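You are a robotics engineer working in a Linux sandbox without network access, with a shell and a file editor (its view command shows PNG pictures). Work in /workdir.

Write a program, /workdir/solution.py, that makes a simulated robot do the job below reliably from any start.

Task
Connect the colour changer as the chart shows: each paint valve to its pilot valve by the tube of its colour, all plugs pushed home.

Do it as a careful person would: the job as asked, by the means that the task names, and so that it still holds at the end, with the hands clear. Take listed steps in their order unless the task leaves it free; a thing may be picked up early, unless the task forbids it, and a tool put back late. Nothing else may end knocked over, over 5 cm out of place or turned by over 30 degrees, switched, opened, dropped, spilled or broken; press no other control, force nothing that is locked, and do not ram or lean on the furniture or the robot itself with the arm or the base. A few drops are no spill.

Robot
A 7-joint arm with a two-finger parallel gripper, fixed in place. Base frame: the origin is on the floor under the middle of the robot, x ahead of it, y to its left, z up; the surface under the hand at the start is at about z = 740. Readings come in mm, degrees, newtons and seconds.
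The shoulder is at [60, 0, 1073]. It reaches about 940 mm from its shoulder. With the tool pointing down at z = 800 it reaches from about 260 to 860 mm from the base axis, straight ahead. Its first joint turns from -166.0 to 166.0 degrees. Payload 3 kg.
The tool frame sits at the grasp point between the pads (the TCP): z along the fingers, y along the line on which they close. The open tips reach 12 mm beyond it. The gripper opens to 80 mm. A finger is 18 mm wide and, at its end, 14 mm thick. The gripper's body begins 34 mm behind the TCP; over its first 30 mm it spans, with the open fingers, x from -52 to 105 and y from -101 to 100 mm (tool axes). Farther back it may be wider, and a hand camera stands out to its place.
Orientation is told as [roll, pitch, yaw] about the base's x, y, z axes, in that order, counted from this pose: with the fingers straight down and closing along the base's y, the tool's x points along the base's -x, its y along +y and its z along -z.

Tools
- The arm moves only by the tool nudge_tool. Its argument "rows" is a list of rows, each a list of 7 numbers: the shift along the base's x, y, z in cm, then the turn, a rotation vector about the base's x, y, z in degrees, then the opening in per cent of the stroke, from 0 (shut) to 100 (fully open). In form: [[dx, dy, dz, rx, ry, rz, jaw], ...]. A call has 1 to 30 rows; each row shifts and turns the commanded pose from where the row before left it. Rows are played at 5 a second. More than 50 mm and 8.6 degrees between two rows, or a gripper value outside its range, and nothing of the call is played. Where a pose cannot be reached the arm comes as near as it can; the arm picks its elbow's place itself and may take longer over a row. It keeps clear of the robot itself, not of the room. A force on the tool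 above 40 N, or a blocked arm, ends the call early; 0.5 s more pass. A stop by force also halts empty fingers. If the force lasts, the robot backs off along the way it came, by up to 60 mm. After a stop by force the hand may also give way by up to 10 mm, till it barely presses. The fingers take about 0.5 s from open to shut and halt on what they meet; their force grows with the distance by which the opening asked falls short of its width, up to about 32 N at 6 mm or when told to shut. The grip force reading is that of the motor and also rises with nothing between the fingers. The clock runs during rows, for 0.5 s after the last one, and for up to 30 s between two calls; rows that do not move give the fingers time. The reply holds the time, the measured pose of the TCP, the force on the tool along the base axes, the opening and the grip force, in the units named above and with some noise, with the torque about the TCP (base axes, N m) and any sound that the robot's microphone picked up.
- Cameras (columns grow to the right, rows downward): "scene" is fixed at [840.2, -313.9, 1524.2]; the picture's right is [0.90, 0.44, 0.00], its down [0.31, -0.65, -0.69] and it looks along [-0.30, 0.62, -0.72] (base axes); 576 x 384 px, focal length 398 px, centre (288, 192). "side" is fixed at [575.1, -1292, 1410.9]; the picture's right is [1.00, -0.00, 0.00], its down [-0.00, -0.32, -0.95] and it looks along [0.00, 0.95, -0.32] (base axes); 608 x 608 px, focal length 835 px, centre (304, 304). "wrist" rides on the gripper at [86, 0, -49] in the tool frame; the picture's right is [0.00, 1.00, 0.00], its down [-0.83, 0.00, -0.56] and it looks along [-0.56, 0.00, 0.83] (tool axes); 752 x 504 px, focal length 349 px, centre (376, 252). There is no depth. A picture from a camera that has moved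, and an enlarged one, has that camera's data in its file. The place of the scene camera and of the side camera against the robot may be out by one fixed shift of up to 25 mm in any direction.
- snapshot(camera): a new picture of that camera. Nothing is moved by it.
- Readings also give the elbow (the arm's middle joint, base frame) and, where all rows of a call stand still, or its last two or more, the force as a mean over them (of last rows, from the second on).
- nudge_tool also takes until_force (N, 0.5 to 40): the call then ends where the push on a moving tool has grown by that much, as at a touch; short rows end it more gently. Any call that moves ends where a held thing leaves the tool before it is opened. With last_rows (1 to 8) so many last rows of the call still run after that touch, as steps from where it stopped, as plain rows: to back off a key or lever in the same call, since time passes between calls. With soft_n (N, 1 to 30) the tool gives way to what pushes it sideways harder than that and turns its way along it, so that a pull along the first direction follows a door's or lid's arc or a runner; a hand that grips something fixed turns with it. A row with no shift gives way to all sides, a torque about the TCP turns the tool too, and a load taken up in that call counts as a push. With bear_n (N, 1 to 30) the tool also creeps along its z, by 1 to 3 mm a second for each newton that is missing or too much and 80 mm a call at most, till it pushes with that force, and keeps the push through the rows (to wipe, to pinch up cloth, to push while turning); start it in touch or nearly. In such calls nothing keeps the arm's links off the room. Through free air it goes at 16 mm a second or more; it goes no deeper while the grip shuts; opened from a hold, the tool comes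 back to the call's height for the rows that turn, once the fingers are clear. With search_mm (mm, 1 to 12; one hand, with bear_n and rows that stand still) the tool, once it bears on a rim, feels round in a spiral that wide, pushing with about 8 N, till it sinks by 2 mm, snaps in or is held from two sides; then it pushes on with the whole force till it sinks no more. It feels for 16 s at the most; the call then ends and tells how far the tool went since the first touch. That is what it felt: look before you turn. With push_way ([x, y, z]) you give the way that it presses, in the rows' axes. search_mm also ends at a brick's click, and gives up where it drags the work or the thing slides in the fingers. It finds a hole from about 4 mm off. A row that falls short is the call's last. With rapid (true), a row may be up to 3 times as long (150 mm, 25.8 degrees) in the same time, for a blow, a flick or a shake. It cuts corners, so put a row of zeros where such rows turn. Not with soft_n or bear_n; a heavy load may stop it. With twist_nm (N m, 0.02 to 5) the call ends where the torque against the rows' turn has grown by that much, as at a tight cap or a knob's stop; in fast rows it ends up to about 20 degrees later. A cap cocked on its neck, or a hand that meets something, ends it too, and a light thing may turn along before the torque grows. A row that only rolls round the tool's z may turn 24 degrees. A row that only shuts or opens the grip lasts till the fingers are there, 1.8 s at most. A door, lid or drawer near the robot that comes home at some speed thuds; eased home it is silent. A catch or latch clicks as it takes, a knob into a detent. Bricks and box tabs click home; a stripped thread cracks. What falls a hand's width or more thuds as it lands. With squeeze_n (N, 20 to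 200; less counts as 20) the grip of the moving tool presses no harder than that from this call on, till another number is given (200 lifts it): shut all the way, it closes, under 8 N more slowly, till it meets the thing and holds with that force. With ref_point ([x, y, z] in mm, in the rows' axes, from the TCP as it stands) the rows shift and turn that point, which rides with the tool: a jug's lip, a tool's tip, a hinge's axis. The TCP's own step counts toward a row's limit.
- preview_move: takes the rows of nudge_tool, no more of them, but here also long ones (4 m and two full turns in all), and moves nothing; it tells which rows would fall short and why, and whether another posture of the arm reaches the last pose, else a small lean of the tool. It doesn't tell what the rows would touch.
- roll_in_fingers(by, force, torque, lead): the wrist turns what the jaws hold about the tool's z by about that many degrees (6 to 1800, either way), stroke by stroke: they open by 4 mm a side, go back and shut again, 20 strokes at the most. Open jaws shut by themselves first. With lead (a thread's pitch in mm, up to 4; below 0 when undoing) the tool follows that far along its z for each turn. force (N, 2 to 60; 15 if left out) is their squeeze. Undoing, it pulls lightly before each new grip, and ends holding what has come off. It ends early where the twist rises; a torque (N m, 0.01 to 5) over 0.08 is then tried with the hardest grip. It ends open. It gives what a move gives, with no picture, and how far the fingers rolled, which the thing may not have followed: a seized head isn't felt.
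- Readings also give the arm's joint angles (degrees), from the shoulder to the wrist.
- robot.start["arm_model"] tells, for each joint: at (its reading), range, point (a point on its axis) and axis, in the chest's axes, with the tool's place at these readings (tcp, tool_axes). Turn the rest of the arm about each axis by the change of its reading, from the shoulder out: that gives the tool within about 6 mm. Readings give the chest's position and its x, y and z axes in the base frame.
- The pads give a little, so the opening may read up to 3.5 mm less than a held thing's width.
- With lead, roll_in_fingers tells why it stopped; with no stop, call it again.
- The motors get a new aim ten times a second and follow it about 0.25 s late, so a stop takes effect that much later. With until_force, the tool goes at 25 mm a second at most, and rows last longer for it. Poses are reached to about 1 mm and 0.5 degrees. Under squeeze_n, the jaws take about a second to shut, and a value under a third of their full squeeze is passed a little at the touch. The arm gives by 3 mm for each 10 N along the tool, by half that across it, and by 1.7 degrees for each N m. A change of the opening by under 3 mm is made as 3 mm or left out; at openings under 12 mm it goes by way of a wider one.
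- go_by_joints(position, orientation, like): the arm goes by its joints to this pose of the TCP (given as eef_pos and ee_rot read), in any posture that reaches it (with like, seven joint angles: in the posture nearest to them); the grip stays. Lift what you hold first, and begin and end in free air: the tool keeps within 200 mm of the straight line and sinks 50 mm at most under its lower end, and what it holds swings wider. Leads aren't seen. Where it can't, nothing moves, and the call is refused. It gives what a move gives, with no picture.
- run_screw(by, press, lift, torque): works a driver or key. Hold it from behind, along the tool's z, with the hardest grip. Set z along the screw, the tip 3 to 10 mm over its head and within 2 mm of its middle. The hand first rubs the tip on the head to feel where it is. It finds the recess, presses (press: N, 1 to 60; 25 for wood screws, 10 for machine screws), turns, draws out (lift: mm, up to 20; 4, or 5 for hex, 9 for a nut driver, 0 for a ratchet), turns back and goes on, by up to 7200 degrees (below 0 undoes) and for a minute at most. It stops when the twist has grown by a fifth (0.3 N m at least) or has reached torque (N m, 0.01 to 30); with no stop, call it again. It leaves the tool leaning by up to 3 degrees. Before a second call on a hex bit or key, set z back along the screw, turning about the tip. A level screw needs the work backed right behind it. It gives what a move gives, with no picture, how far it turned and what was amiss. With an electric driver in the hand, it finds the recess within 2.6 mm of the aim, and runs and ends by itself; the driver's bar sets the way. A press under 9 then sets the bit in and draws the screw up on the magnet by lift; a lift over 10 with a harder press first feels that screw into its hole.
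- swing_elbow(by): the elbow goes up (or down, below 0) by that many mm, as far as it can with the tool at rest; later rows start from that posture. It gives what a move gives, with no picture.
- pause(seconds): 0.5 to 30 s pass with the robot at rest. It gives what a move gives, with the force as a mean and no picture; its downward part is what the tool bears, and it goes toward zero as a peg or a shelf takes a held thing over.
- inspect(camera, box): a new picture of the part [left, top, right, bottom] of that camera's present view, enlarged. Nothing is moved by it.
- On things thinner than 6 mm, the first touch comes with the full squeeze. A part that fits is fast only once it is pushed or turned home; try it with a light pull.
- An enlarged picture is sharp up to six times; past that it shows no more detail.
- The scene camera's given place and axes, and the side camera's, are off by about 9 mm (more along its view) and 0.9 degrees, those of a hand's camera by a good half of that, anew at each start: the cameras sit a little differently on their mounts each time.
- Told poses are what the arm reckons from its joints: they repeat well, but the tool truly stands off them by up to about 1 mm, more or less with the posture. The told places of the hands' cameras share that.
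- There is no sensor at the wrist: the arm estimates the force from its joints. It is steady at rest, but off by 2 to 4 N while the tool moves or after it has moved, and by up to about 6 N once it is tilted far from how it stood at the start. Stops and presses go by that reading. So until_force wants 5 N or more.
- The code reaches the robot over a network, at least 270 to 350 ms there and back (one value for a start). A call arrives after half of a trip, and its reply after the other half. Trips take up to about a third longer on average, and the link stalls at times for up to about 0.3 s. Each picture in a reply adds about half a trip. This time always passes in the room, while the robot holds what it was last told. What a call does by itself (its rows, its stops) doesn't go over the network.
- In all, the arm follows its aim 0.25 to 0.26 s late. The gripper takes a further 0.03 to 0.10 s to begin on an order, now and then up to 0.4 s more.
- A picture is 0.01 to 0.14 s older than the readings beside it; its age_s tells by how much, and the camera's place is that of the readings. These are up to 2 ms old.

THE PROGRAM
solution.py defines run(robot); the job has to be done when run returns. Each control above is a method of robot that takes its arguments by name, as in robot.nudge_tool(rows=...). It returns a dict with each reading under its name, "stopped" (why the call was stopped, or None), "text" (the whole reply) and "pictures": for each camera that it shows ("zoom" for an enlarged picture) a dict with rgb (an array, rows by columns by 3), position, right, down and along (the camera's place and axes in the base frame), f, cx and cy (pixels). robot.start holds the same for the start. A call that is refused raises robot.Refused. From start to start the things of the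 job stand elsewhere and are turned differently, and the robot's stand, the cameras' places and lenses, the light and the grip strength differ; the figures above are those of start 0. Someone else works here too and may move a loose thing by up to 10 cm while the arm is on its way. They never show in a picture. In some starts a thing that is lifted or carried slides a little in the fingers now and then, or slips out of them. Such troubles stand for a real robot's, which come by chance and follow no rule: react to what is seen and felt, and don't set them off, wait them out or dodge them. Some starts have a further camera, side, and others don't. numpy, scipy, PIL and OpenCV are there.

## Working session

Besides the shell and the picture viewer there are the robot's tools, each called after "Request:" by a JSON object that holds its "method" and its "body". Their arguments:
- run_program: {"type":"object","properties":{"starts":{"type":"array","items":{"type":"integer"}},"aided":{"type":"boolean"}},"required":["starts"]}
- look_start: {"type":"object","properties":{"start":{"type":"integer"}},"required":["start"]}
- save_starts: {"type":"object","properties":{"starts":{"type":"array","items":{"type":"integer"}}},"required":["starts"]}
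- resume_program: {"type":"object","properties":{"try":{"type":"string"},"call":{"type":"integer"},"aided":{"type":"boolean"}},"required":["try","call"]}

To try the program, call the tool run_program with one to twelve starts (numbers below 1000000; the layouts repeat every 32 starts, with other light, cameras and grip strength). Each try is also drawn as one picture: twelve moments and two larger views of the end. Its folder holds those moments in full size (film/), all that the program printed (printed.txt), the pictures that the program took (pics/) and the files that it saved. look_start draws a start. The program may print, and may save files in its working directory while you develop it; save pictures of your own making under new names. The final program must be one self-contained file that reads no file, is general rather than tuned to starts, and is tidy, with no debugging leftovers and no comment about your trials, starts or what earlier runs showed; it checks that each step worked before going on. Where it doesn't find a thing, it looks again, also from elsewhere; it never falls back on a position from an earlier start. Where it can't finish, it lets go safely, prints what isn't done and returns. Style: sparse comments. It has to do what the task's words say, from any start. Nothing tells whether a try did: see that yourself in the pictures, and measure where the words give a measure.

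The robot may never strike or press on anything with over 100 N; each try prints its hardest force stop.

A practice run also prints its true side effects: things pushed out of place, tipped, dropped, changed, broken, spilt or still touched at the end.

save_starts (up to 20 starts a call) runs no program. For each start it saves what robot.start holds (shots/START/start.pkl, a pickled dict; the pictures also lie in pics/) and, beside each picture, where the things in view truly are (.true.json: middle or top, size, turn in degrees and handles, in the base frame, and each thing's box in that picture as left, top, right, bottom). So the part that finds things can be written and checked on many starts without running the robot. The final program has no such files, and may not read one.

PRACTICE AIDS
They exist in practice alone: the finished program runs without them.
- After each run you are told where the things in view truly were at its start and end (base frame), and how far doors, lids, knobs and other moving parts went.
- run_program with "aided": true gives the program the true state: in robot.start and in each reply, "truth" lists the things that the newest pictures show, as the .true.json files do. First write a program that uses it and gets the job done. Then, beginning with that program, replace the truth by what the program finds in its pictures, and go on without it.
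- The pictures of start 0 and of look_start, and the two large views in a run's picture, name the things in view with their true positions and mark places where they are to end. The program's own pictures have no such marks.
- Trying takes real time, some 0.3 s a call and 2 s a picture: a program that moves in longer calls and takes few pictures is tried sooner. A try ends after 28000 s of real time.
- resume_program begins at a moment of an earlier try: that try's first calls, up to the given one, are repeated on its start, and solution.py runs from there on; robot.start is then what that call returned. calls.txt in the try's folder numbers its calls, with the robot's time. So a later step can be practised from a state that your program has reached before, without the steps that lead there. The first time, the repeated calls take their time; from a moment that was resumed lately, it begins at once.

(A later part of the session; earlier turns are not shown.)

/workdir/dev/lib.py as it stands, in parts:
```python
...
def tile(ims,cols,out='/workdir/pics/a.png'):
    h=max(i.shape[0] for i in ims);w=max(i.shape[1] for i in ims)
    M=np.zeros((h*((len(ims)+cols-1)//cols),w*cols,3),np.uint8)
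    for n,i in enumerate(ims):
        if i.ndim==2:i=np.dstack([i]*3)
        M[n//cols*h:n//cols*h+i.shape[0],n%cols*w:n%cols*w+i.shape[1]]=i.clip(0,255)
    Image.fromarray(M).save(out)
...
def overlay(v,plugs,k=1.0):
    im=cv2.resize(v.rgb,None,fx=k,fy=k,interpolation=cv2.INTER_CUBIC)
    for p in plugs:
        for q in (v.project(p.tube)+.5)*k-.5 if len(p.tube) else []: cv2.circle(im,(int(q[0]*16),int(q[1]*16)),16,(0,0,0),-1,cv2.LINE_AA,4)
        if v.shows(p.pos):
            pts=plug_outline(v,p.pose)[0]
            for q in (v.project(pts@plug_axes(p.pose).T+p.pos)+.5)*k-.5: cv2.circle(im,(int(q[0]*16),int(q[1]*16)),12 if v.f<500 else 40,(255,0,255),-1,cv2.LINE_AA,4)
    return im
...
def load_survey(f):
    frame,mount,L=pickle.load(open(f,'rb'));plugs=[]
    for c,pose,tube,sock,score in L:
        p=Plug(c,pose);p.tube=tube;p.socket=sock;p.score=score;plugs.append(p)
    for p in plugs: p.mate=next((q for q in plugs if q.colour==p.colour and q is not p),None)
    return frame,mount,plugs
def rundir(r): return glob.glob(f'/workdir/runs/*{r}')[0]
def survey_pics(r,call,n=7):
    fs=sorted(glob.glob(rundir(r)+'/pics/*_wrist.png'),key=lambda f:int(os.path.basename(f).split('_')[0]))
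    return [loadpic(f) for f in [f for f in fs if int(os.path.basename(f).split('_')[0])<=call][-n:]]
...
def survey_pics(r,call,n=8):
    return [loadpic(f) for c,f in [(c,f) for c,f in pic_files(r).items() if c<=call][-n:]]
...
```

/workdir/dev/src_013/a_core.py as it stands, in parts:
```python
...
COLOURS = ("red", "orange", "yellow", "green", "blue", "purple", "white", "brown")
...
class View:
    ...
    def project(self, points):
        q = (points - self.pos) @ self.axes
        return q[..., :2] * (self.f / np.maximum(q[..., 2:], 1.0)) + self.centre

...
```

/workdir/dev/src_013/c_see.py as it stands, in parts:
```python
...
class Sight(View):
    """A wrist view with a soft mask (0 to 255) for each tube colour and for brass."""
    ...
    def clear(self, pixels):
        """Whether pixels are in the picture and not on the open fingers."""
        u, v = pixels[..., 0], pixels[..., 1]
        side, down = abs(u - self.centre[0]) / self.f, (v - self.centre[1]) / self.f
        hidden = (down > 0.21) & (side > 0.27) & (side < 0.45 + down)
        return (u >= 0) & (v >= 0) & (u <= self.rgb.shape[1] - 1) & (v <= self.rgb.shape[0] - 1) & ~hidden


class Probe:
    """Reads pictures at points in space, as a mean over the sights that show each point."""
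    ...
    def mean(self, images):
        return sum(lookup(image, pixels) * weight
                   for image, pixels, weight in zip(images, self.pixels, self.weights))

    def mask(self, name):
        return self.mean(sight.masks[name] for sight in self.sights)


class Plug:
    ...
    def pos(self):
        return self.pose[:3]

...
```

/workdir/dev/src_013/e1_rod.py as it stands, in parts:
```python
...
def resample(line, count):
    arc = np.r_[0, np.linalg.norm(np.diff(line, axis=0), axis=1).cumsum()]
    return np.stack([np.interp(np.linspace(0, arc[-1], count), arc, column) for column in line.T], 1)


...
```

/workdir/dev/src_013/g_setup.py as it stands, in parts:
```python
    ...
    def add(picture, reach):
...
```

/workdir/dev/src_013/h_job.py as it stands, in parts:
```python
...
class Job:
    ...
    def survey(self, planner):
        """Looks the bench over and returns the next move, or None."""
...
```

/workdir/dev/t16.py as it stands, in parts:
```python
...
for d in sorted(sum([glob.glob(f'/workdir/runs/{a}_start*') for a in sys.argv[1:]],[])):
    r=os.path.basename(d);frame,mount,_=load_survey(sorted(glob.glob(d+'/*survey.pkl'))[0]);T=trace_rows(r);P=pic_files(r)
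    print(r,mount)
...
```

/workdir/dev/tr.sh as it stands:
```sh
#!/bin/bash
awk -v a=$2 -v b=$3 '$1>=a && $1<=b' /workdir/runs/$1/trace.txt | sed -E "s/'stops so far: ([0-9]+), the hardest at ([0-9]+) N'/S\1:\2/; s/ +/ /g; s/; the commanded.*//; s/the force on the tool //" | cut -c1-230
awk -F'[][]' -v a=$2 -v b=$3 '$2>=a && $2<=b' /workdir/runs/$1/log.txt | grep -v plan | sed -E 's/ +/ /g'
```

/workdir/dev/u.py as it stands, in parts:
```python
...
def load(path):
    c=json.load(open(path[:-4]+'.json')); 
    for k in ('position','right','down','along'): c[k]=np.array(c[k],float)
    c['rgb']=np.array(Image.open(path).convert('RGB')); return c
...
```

View /workdir/pics/a.png

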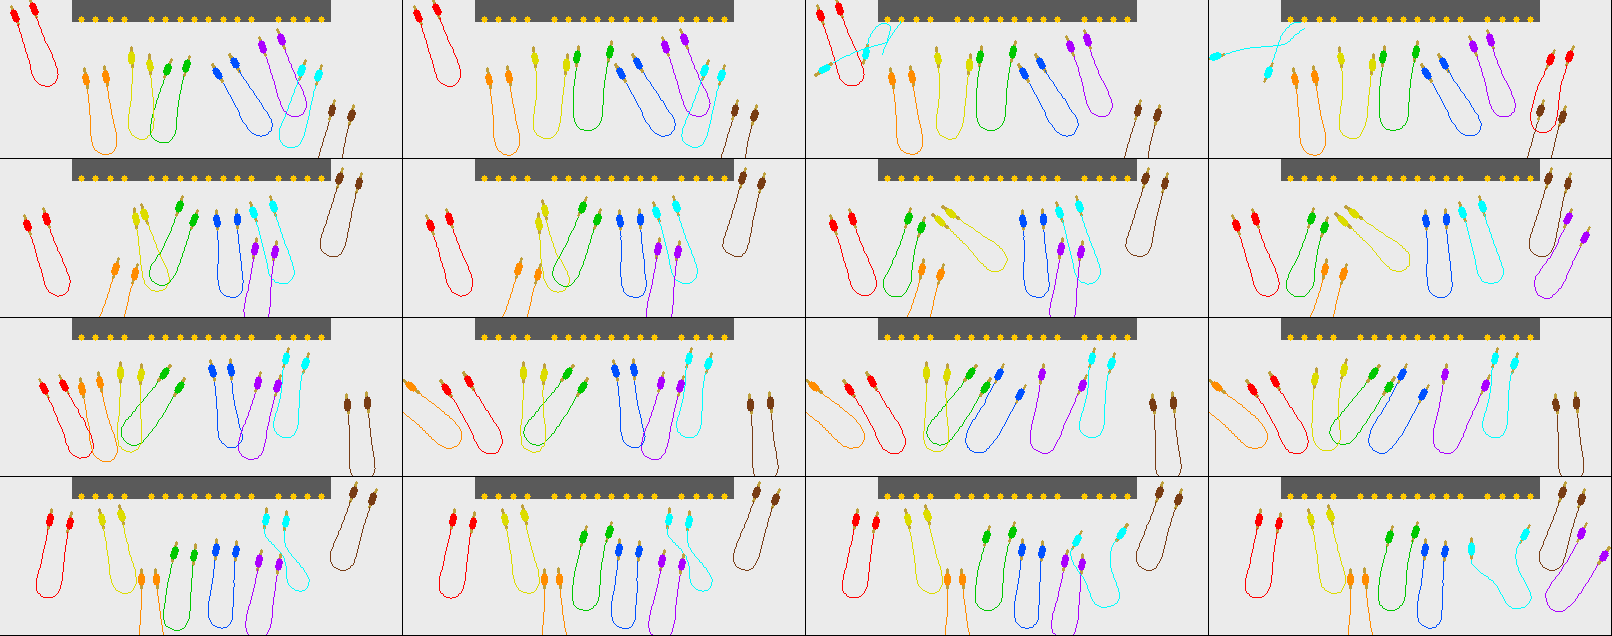

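View /workdir/pics/b.png

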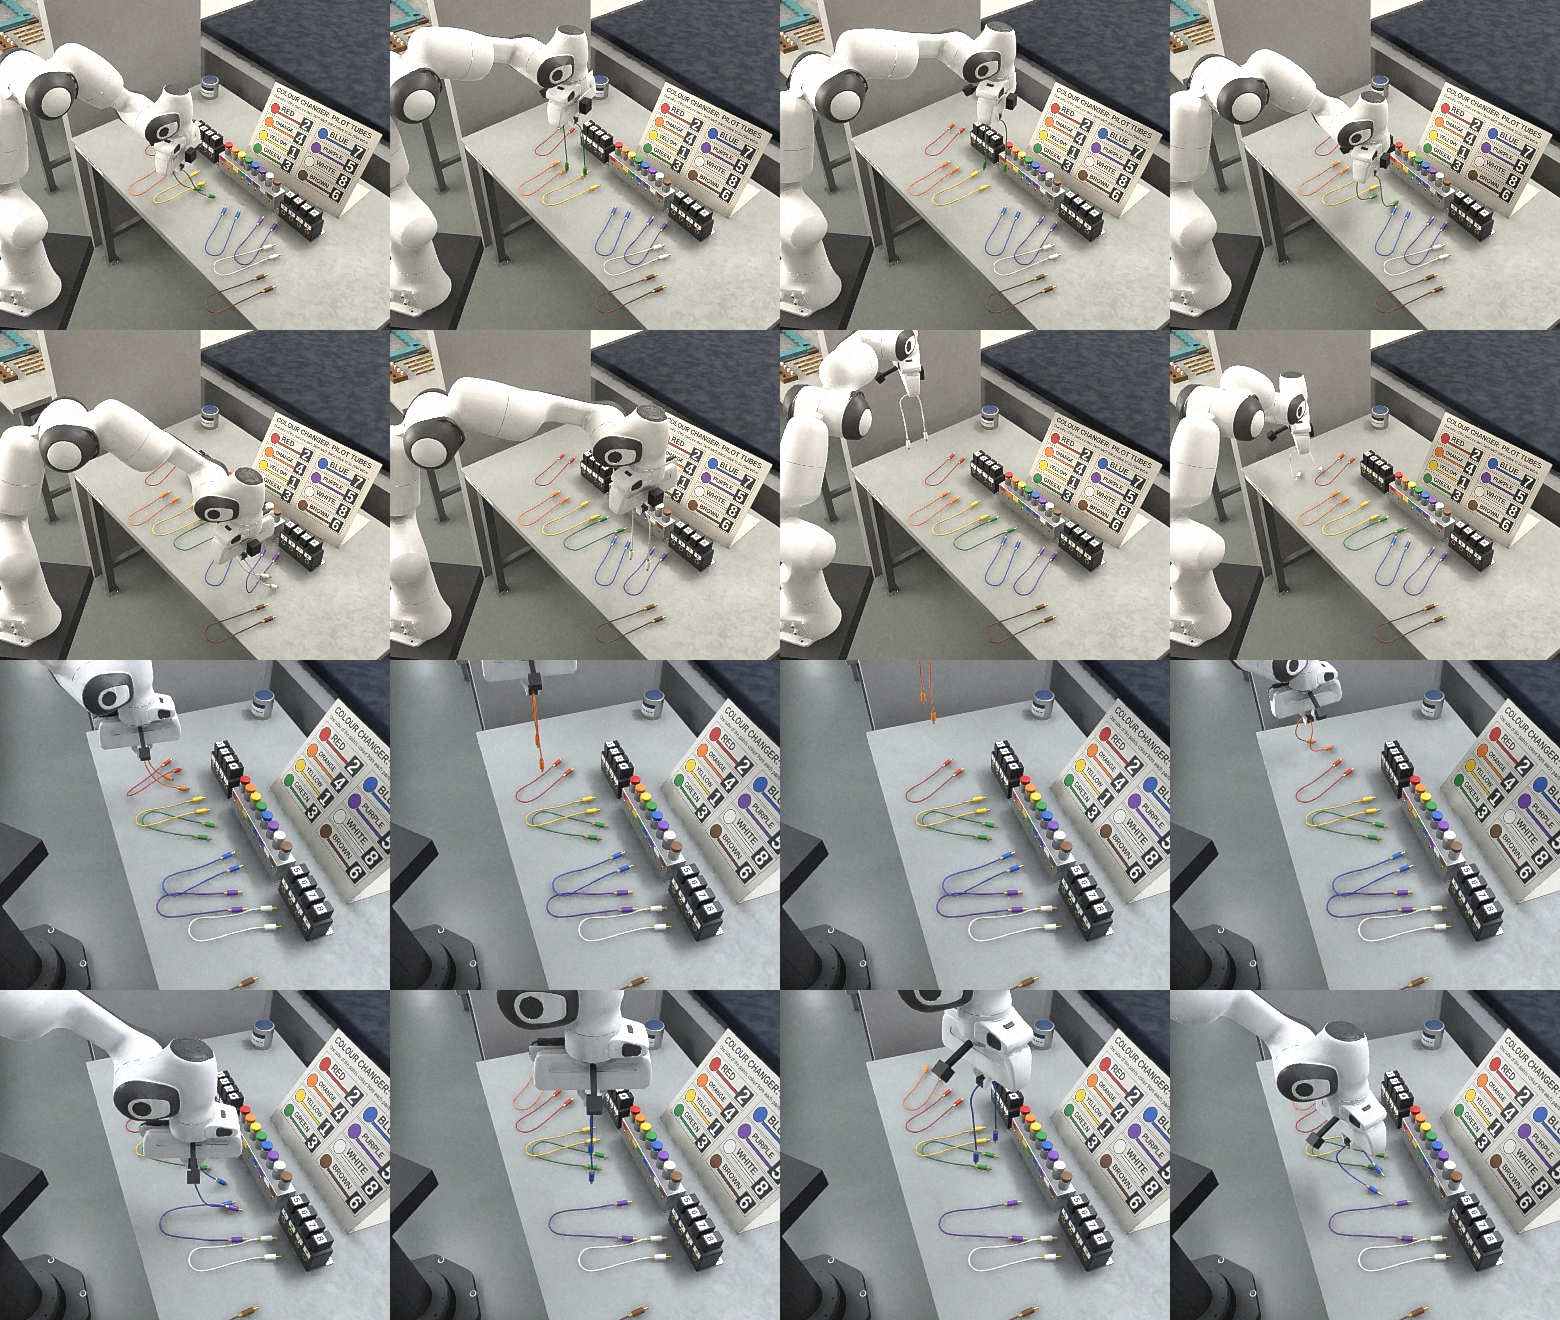

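```bash
cd /workdir/dev && python3 - <<'EOF'
from lib import *
r='014_start23127';frame,mount,plugs=load_survey(rundir(r)+'/0232_survey.pkl')
vs=[Sight(p,frame,mount) for p in survey_pics(r,232,18)]
vs.sort(key=lambda v:-v.pos[1])
ims=[]
for v in vs[:4]: ims+=[overlay(v,[p for p in plugs if p.colour=='white'],.9),cv2.resize(v.masks['white'],None,fx=.9,fy=.9)]
tile(ims,2)
print([(p.pose,p.score) for p in plugs if p.colour=='white'])
names=set()
for f in glob.glob('/workdir/shots/*/pics/*.true.json'):
    d=json.load(open(f))
    for t in (d if isinstance(d,list) else d.get('things',d)): names.add(t['name'] if isinstance(t,dict) else t)
print(names)
EOF
```

```text
[(array([-121.8,  337.7,    6.4,  158.7,    1. ]), np.float64(0.8860504431451388)), (array([-85.3, 464.3,   6.5, 106.2,  -0.2]), np.float64(0.8803929085887917))]
{'blue tube', 'green plug', 'blue plug', 'green tube', 'yellow plug', 'yellow tube', 'orange plug', 'red plug', 'orange tube', 'red tube', 'purple tube'}
```

View /workdir/pics/a.png

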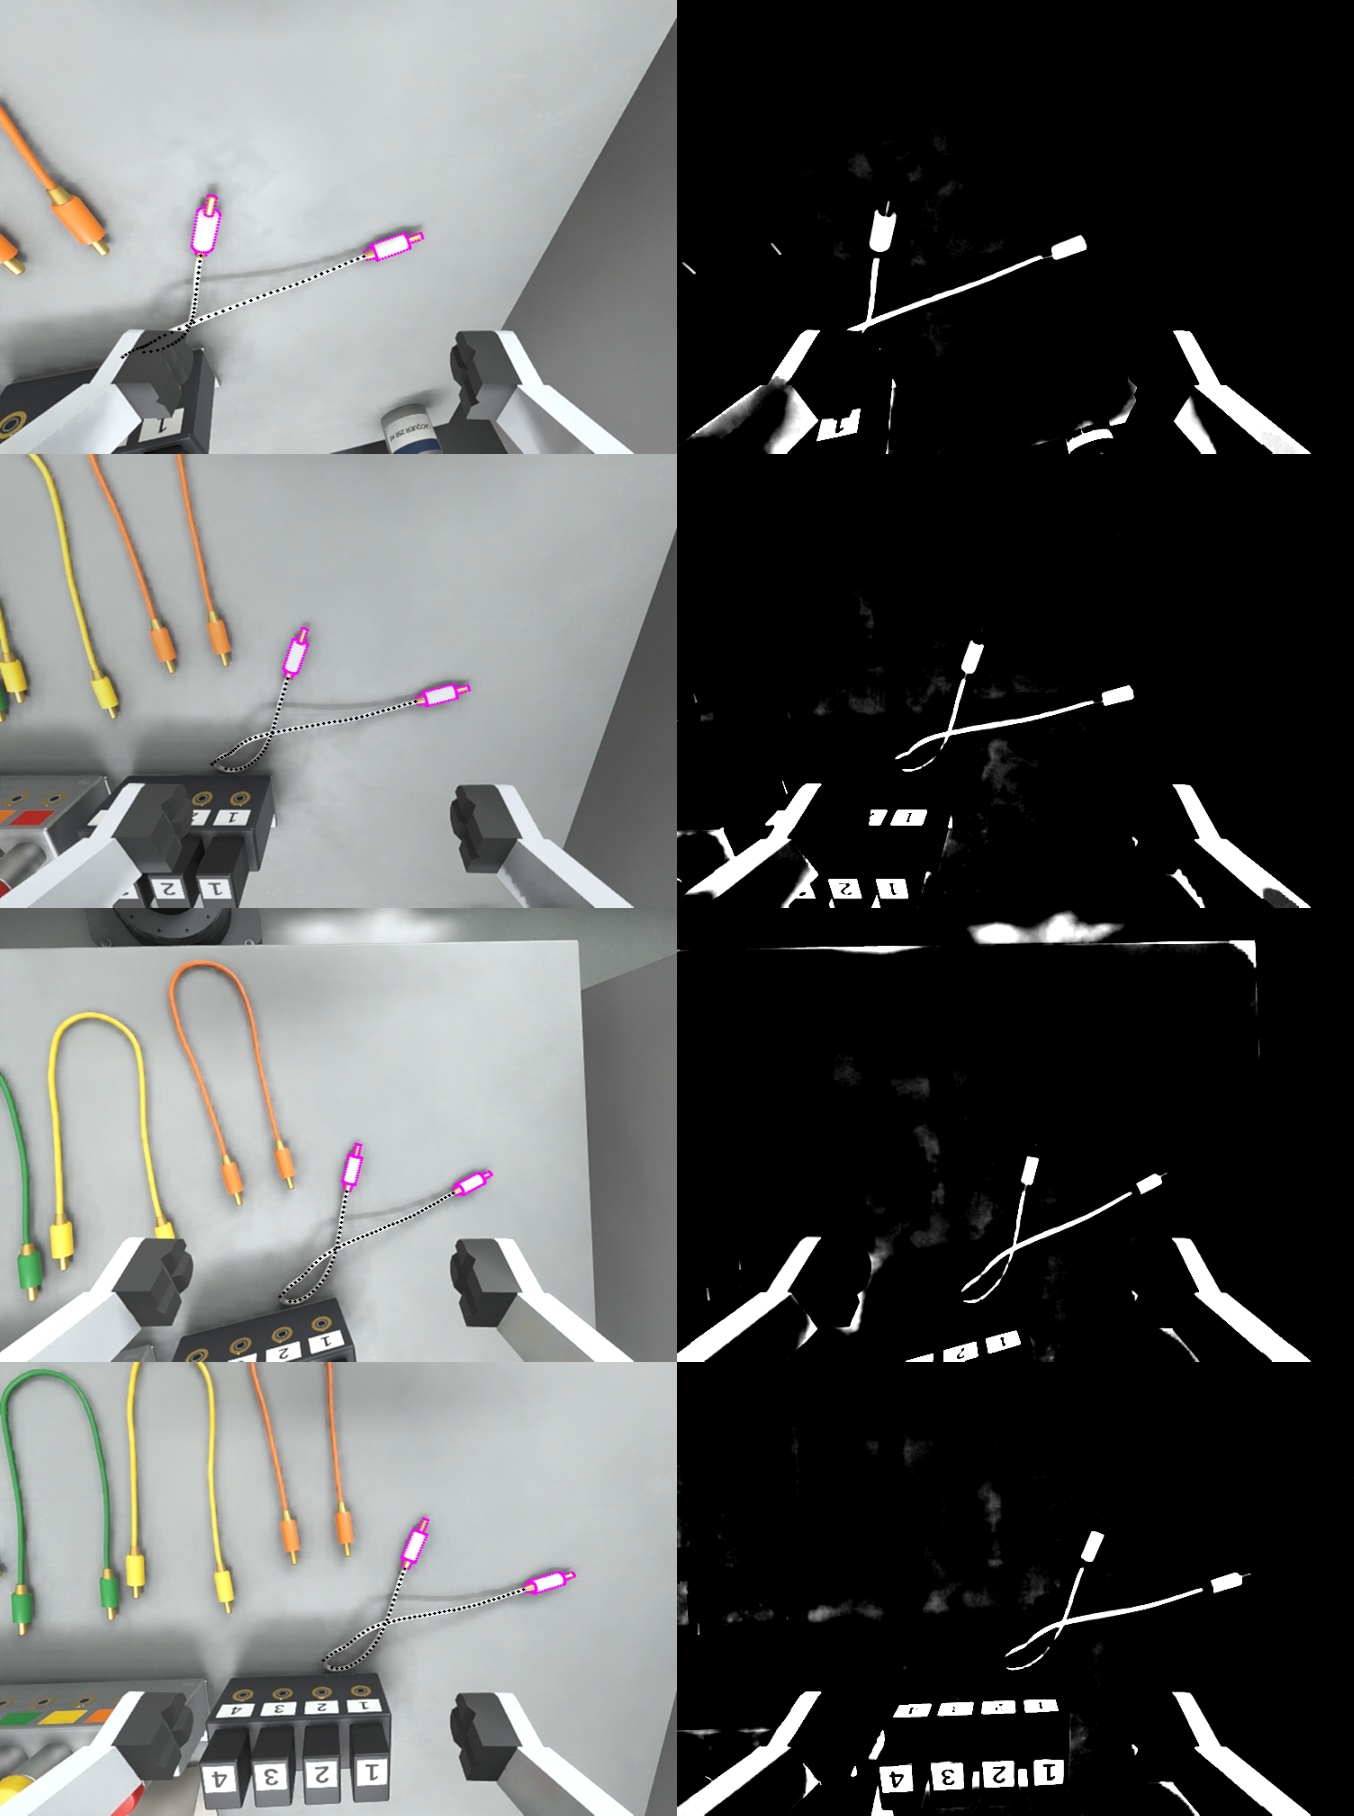

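```bash
cd /workdir/dev && ./tr.sh 014_start23127 117 140 | cut -c1-250; grep -h "heard" ../runs/014*/trace.txt | cut -c1-250 | head; grep -h lift ../runs/014*/log.txt | awk '{print $(NF-1)}' | tr '\n' ' '
```

```text
117 194.9 [-301.5 -214.7 12.5] [ 0. 0. -90.6] F [-0.3 -0.8 2.9] w 12.7 [ 27. 33. -11. 130. 18. 19. 46.] []
118 195.9 [-301.5 -214.6 13.3] [ -0.1 0. -90.6] F [ 0.4 -1.2 -0.4] w 12.7 [ 27. 32. -11. 130. 18. 19. 46.] []
119 197.3 [-301.5 -214.6 13.4] [ -0.1 -0.1 -90.6] F [ 0.3 -1.4 -0.4] w 3.0 [ 27. 32. -11. 130. 18. 19. 46.] []
120 201.4 [-262.7 -222.6 85.5] [ -0.1 -0.1 -90.6] F [-1.2 -0.9 -1.5] w 3.0 [ 31. 26. -15. 125. 13. 31. 52.] []
121 206.0 [-224.4 -230. 169.8] [ -0.1 0. -90.6] F [-0.6 -0.5 -1.3] w 3.0 [ 33. 21. -17. 117. 9. 44. 56.] []
123 210.8 [-205.9 -233.8 254.6] [ -0.1 -0.1 -90.6] F [ 0.1 -0.7 -1.2] w 2.8 [ 34. 17. -18. 109. 6. 55. 58.] []
124 215.0 [-205.3 -234.2 340.2] [ -0.1 -0.1 -90.6] F [ 0.9 -0.2 -1.4] w 2.8 [ 33. 12. -18. 102. 4. 66. 60.] []
126 222.3 [-148.1 358.3 339.8] [ 0. -0.2 -31.2] F [-0.8 0.1 0.4] w 2.8 [65. 22. 8. 88. -3. 70. 60.] []
127 224.9 [-138.9 456.8 339.8] [ 0. 0. -21.3] F [ 1.4 -0.7 -0.5] w 2.8 [71. 35. 11. 68. -6. 78. 58.] []
129 230.0 [-180.6 422.1 150.3] [ 0. -0.1 -21.3] F [ 2.1 -1.8 -0.2] w 3.0 [68. 34. 10. 98. -8. 49. 59.] []
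131 234.1 [-252.9 360.5 34.6] [ 0. 0. -21.2] F [ 0.5 -0.8 1.8] w 3.0 [ 67. 35. 8. 119. -11. 27. 60.] []
132 236.5 [-251. 360.9 16.7] [ 0. 0. -21.2] F [ 0.2 -0.5 0.2] w 3.0 [ 68. 37. 8. 118. -11. 26. 60.] []
133 237.7 [-251. 360.9 16.7] [ 0. 0. -21.3] F [ 0.1 -0.4 -0.4] w 13.8 [ 68. 37. 8. 118. -11. 26. 60.] []
134 239.3 [-249. 361.2 70.9] [ 0. 0. -21.2] F [ 0. 0. -0.8] w 13.8 [ 66. 30. 10. 119. -9. 31. 59.] []
135 240.9 [-249.1 361.5 71.1] [ 0. 0. -21.2] F [ 0.1 0.1 -0.4] w 80.0 [ 66. 30. 10. 119. -9. 31. 59.] []
136 244.1 [-247.5 361.7 130.2] [ 0. -0.1 -21.2] F [ 0.4 -0.8 -0.6] w 80.0 [ 65. 23. 11. 120. -7. 38. 58.] []
137 245.9 [-130.3 349.8 198.3] [ 0.2 12.8 0.4] F [-0.9 -2.2 0.2] w 80.0 [57. 40. 16. 80. -4. 73. 27.] []
139 248.0 [-88.8 236. 213.6] [ 2.9 20.8 0.6] F [ 1.6 -0.7 -0.1] w 80.0 [49. 45. 14. 67. -2. 88. 16.] []
[117] down [ 0.1 -0.4 -0.5] [-0.3 -0.8 2.9]
[119] shut 3.0
[120] lift [-262.7 -222.6 85.5] [-1.2 -0.9 -1.5] 3.0 True
[121] lift [-224.4 -230. 169.8] [-0.6 -0.5 -1.3] 3.0 True
[123] lift [-205.9 -233.8 254.6] [ 0.1 -0.7 -1.2] 2.8 True
[124] lift [-205.3 -234.2 340.2] [ 0.9 -0.2 -1.4] 2.8 True
[136] heard set()
3.1 3.0 3.0 3.0 2.9 2.9 2.9 2.9 3.0 3.0 3.0 3.0 2.8 2.8 2.8 2.8 3.0 3.0 2.8 2.8 3.0 3.0 3.0 2.8 2.1 2.1 2.1 2.1 3.1 3.1 3.1 2.9 2.5 2.5 2.5 2.5 2.7 2.7 2.7 2.7 2.5 2.5 2.7 2.7 
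```

```bash
cd /workdir/dev && cat > t24.py <<'EOF'
from lib import *
def hidden(sights,plug,other):
    line=resample(plug.tube,5*len(plug.tube));d=cdist(line[:,:2],np.vstack([other.tube,other.mate.tube])[:,:2]).min(1)
    near=line[d<8]
    if not (d<4).any(): return None
    pr=Probe(sights,near);a,b=pr.mask(other.colour),pr.mask(plug.colour)
    return (np.minimum(a,1-b)-0.15).clip(0).sum(),near.mean(0),np.ptp(near,axis=0).max()
ims=[]
for r in ['014_start23127','014_start24312','014_start4107','014_start11284']+[os.path.basename(d) for d in sorted(glob.glob('/workdir/runs/01[123]_*'))]:
    fs=sorted(glob.glob(rundir(r)+'/*survey.pkl'))
    if not fs or r[4:] in ('start23127','start24312','start4107','start11284') and r[:3]!='014': continue
    c=int(os.path.basename(fs[0])[:4]);frame,mount,plugs=load_survey(fs[0])
    S=[Sight(p,frame,mount) for p in survey_pics(r,c,18 if r[:3]=='014' else 8)]
    one=[max([p for p in plugs if p.colour==c],key=lambda p:len(p.tube)) for c in COLOURS if any(p.colour==c for p in plugs)]
    for i,p in enumerate(one):
        for q in one[i+1:]:
            h=[[x for x in (hidden(S,e,b) for e in (a,a.mate)) if x] for a,b in ((p,q),(q,p))]
            if not h[0] or not h[1]: continue
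            h=[max(x,key=lambda t:t[0]) for x in h]
            P=h[0][1];v=min([s for s in S if s.clear(s.project(P+[-15,0,0]))] or S,key=lambda s:np.linalg.norm((s.pos-P)[:2]))
            uv=v.project(P);k=110/((h[0][2]/2+25)*v.f/np.linalg.norm(P-v.pos))
            im=cv2.warpAffine(v.rgb,np.array([[k,0,110-k*uv[0]],[0,k,110-k*uv[1]]]),(220,220),flags=cv2.INTER_CUBIC)
            cv2.putText(im,f'{p.colour[:3]} {h[0][0]:.1f} {q.colour[:3]} {h[1][0]:.1f}',(3,14),0,.5,(0,0,0));cv2.putText(im,r[9:],(3,214),0,.4,(0,0,0));ims.append(im)
tile(ims,7);print(len(ims))
EOF
python3 t24.py
```

```text
Traceback (most recent call last):
  File "/workdir/dev/t24.py", line 13, in <module>
    S=[Sight(p,frame,mount) for p in survey_pics(r,c,18 if r[:3]=='014' else 8)]
                                     ~~~~~~~~~~~^^^^^^^^^^^^^^^^^^^^^^^^^^^^^^^
  File "/workdir/dev/lib.py", line 77, in survey_pics
    return [loadpic(f) for c,f in [(c,f) for c,f in pic_files(r).items() if c<=call][-n:]]
                                                    ~~~~~~~~~^^^
  File "/workdir/dev/lib.py", line 72, in pic_files
    calls=[int(l.split()[0]) for l in open(rundir(r)+'/calls.txt') if l.split()[-1] in('snapshot','inspect')]
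                                      ~~~~^^^^^^^^^^^^^^^^^^^^^^^^
FileNotFoundError: [Errno 2] No such file or directory: '/workdir/runs/012_start10259/calls.txt'
```

View /workdir/pics/a.png

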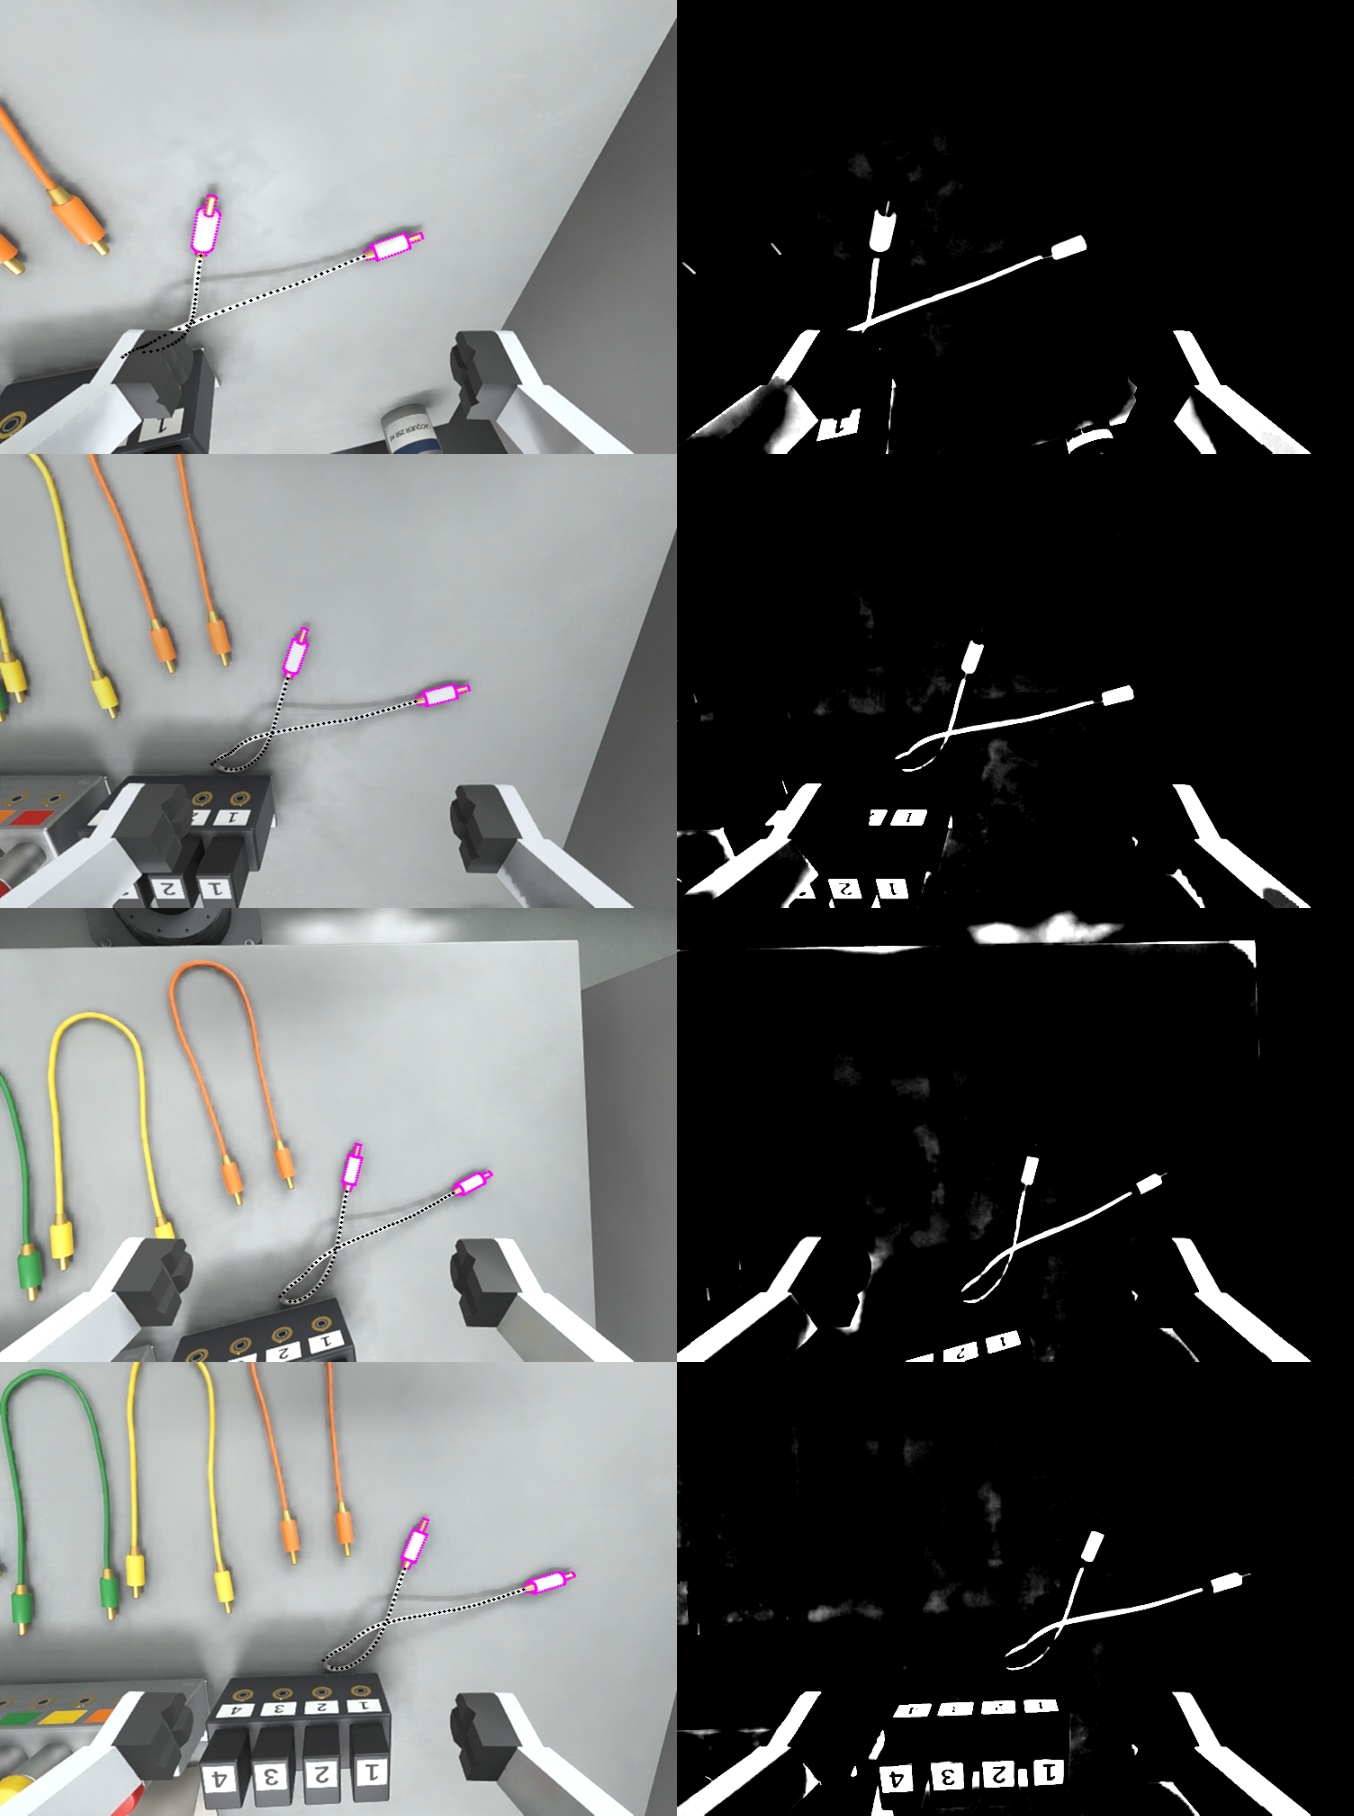

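```bash
cd /workdir/dev && sed -i "s/    if not fs or r\[4:\]/    if not fs or not os.path.exists(rundir(r)+'\/calls.txt') or r[4:]/" t24.py && python3 t24.py
```

```text
32
```

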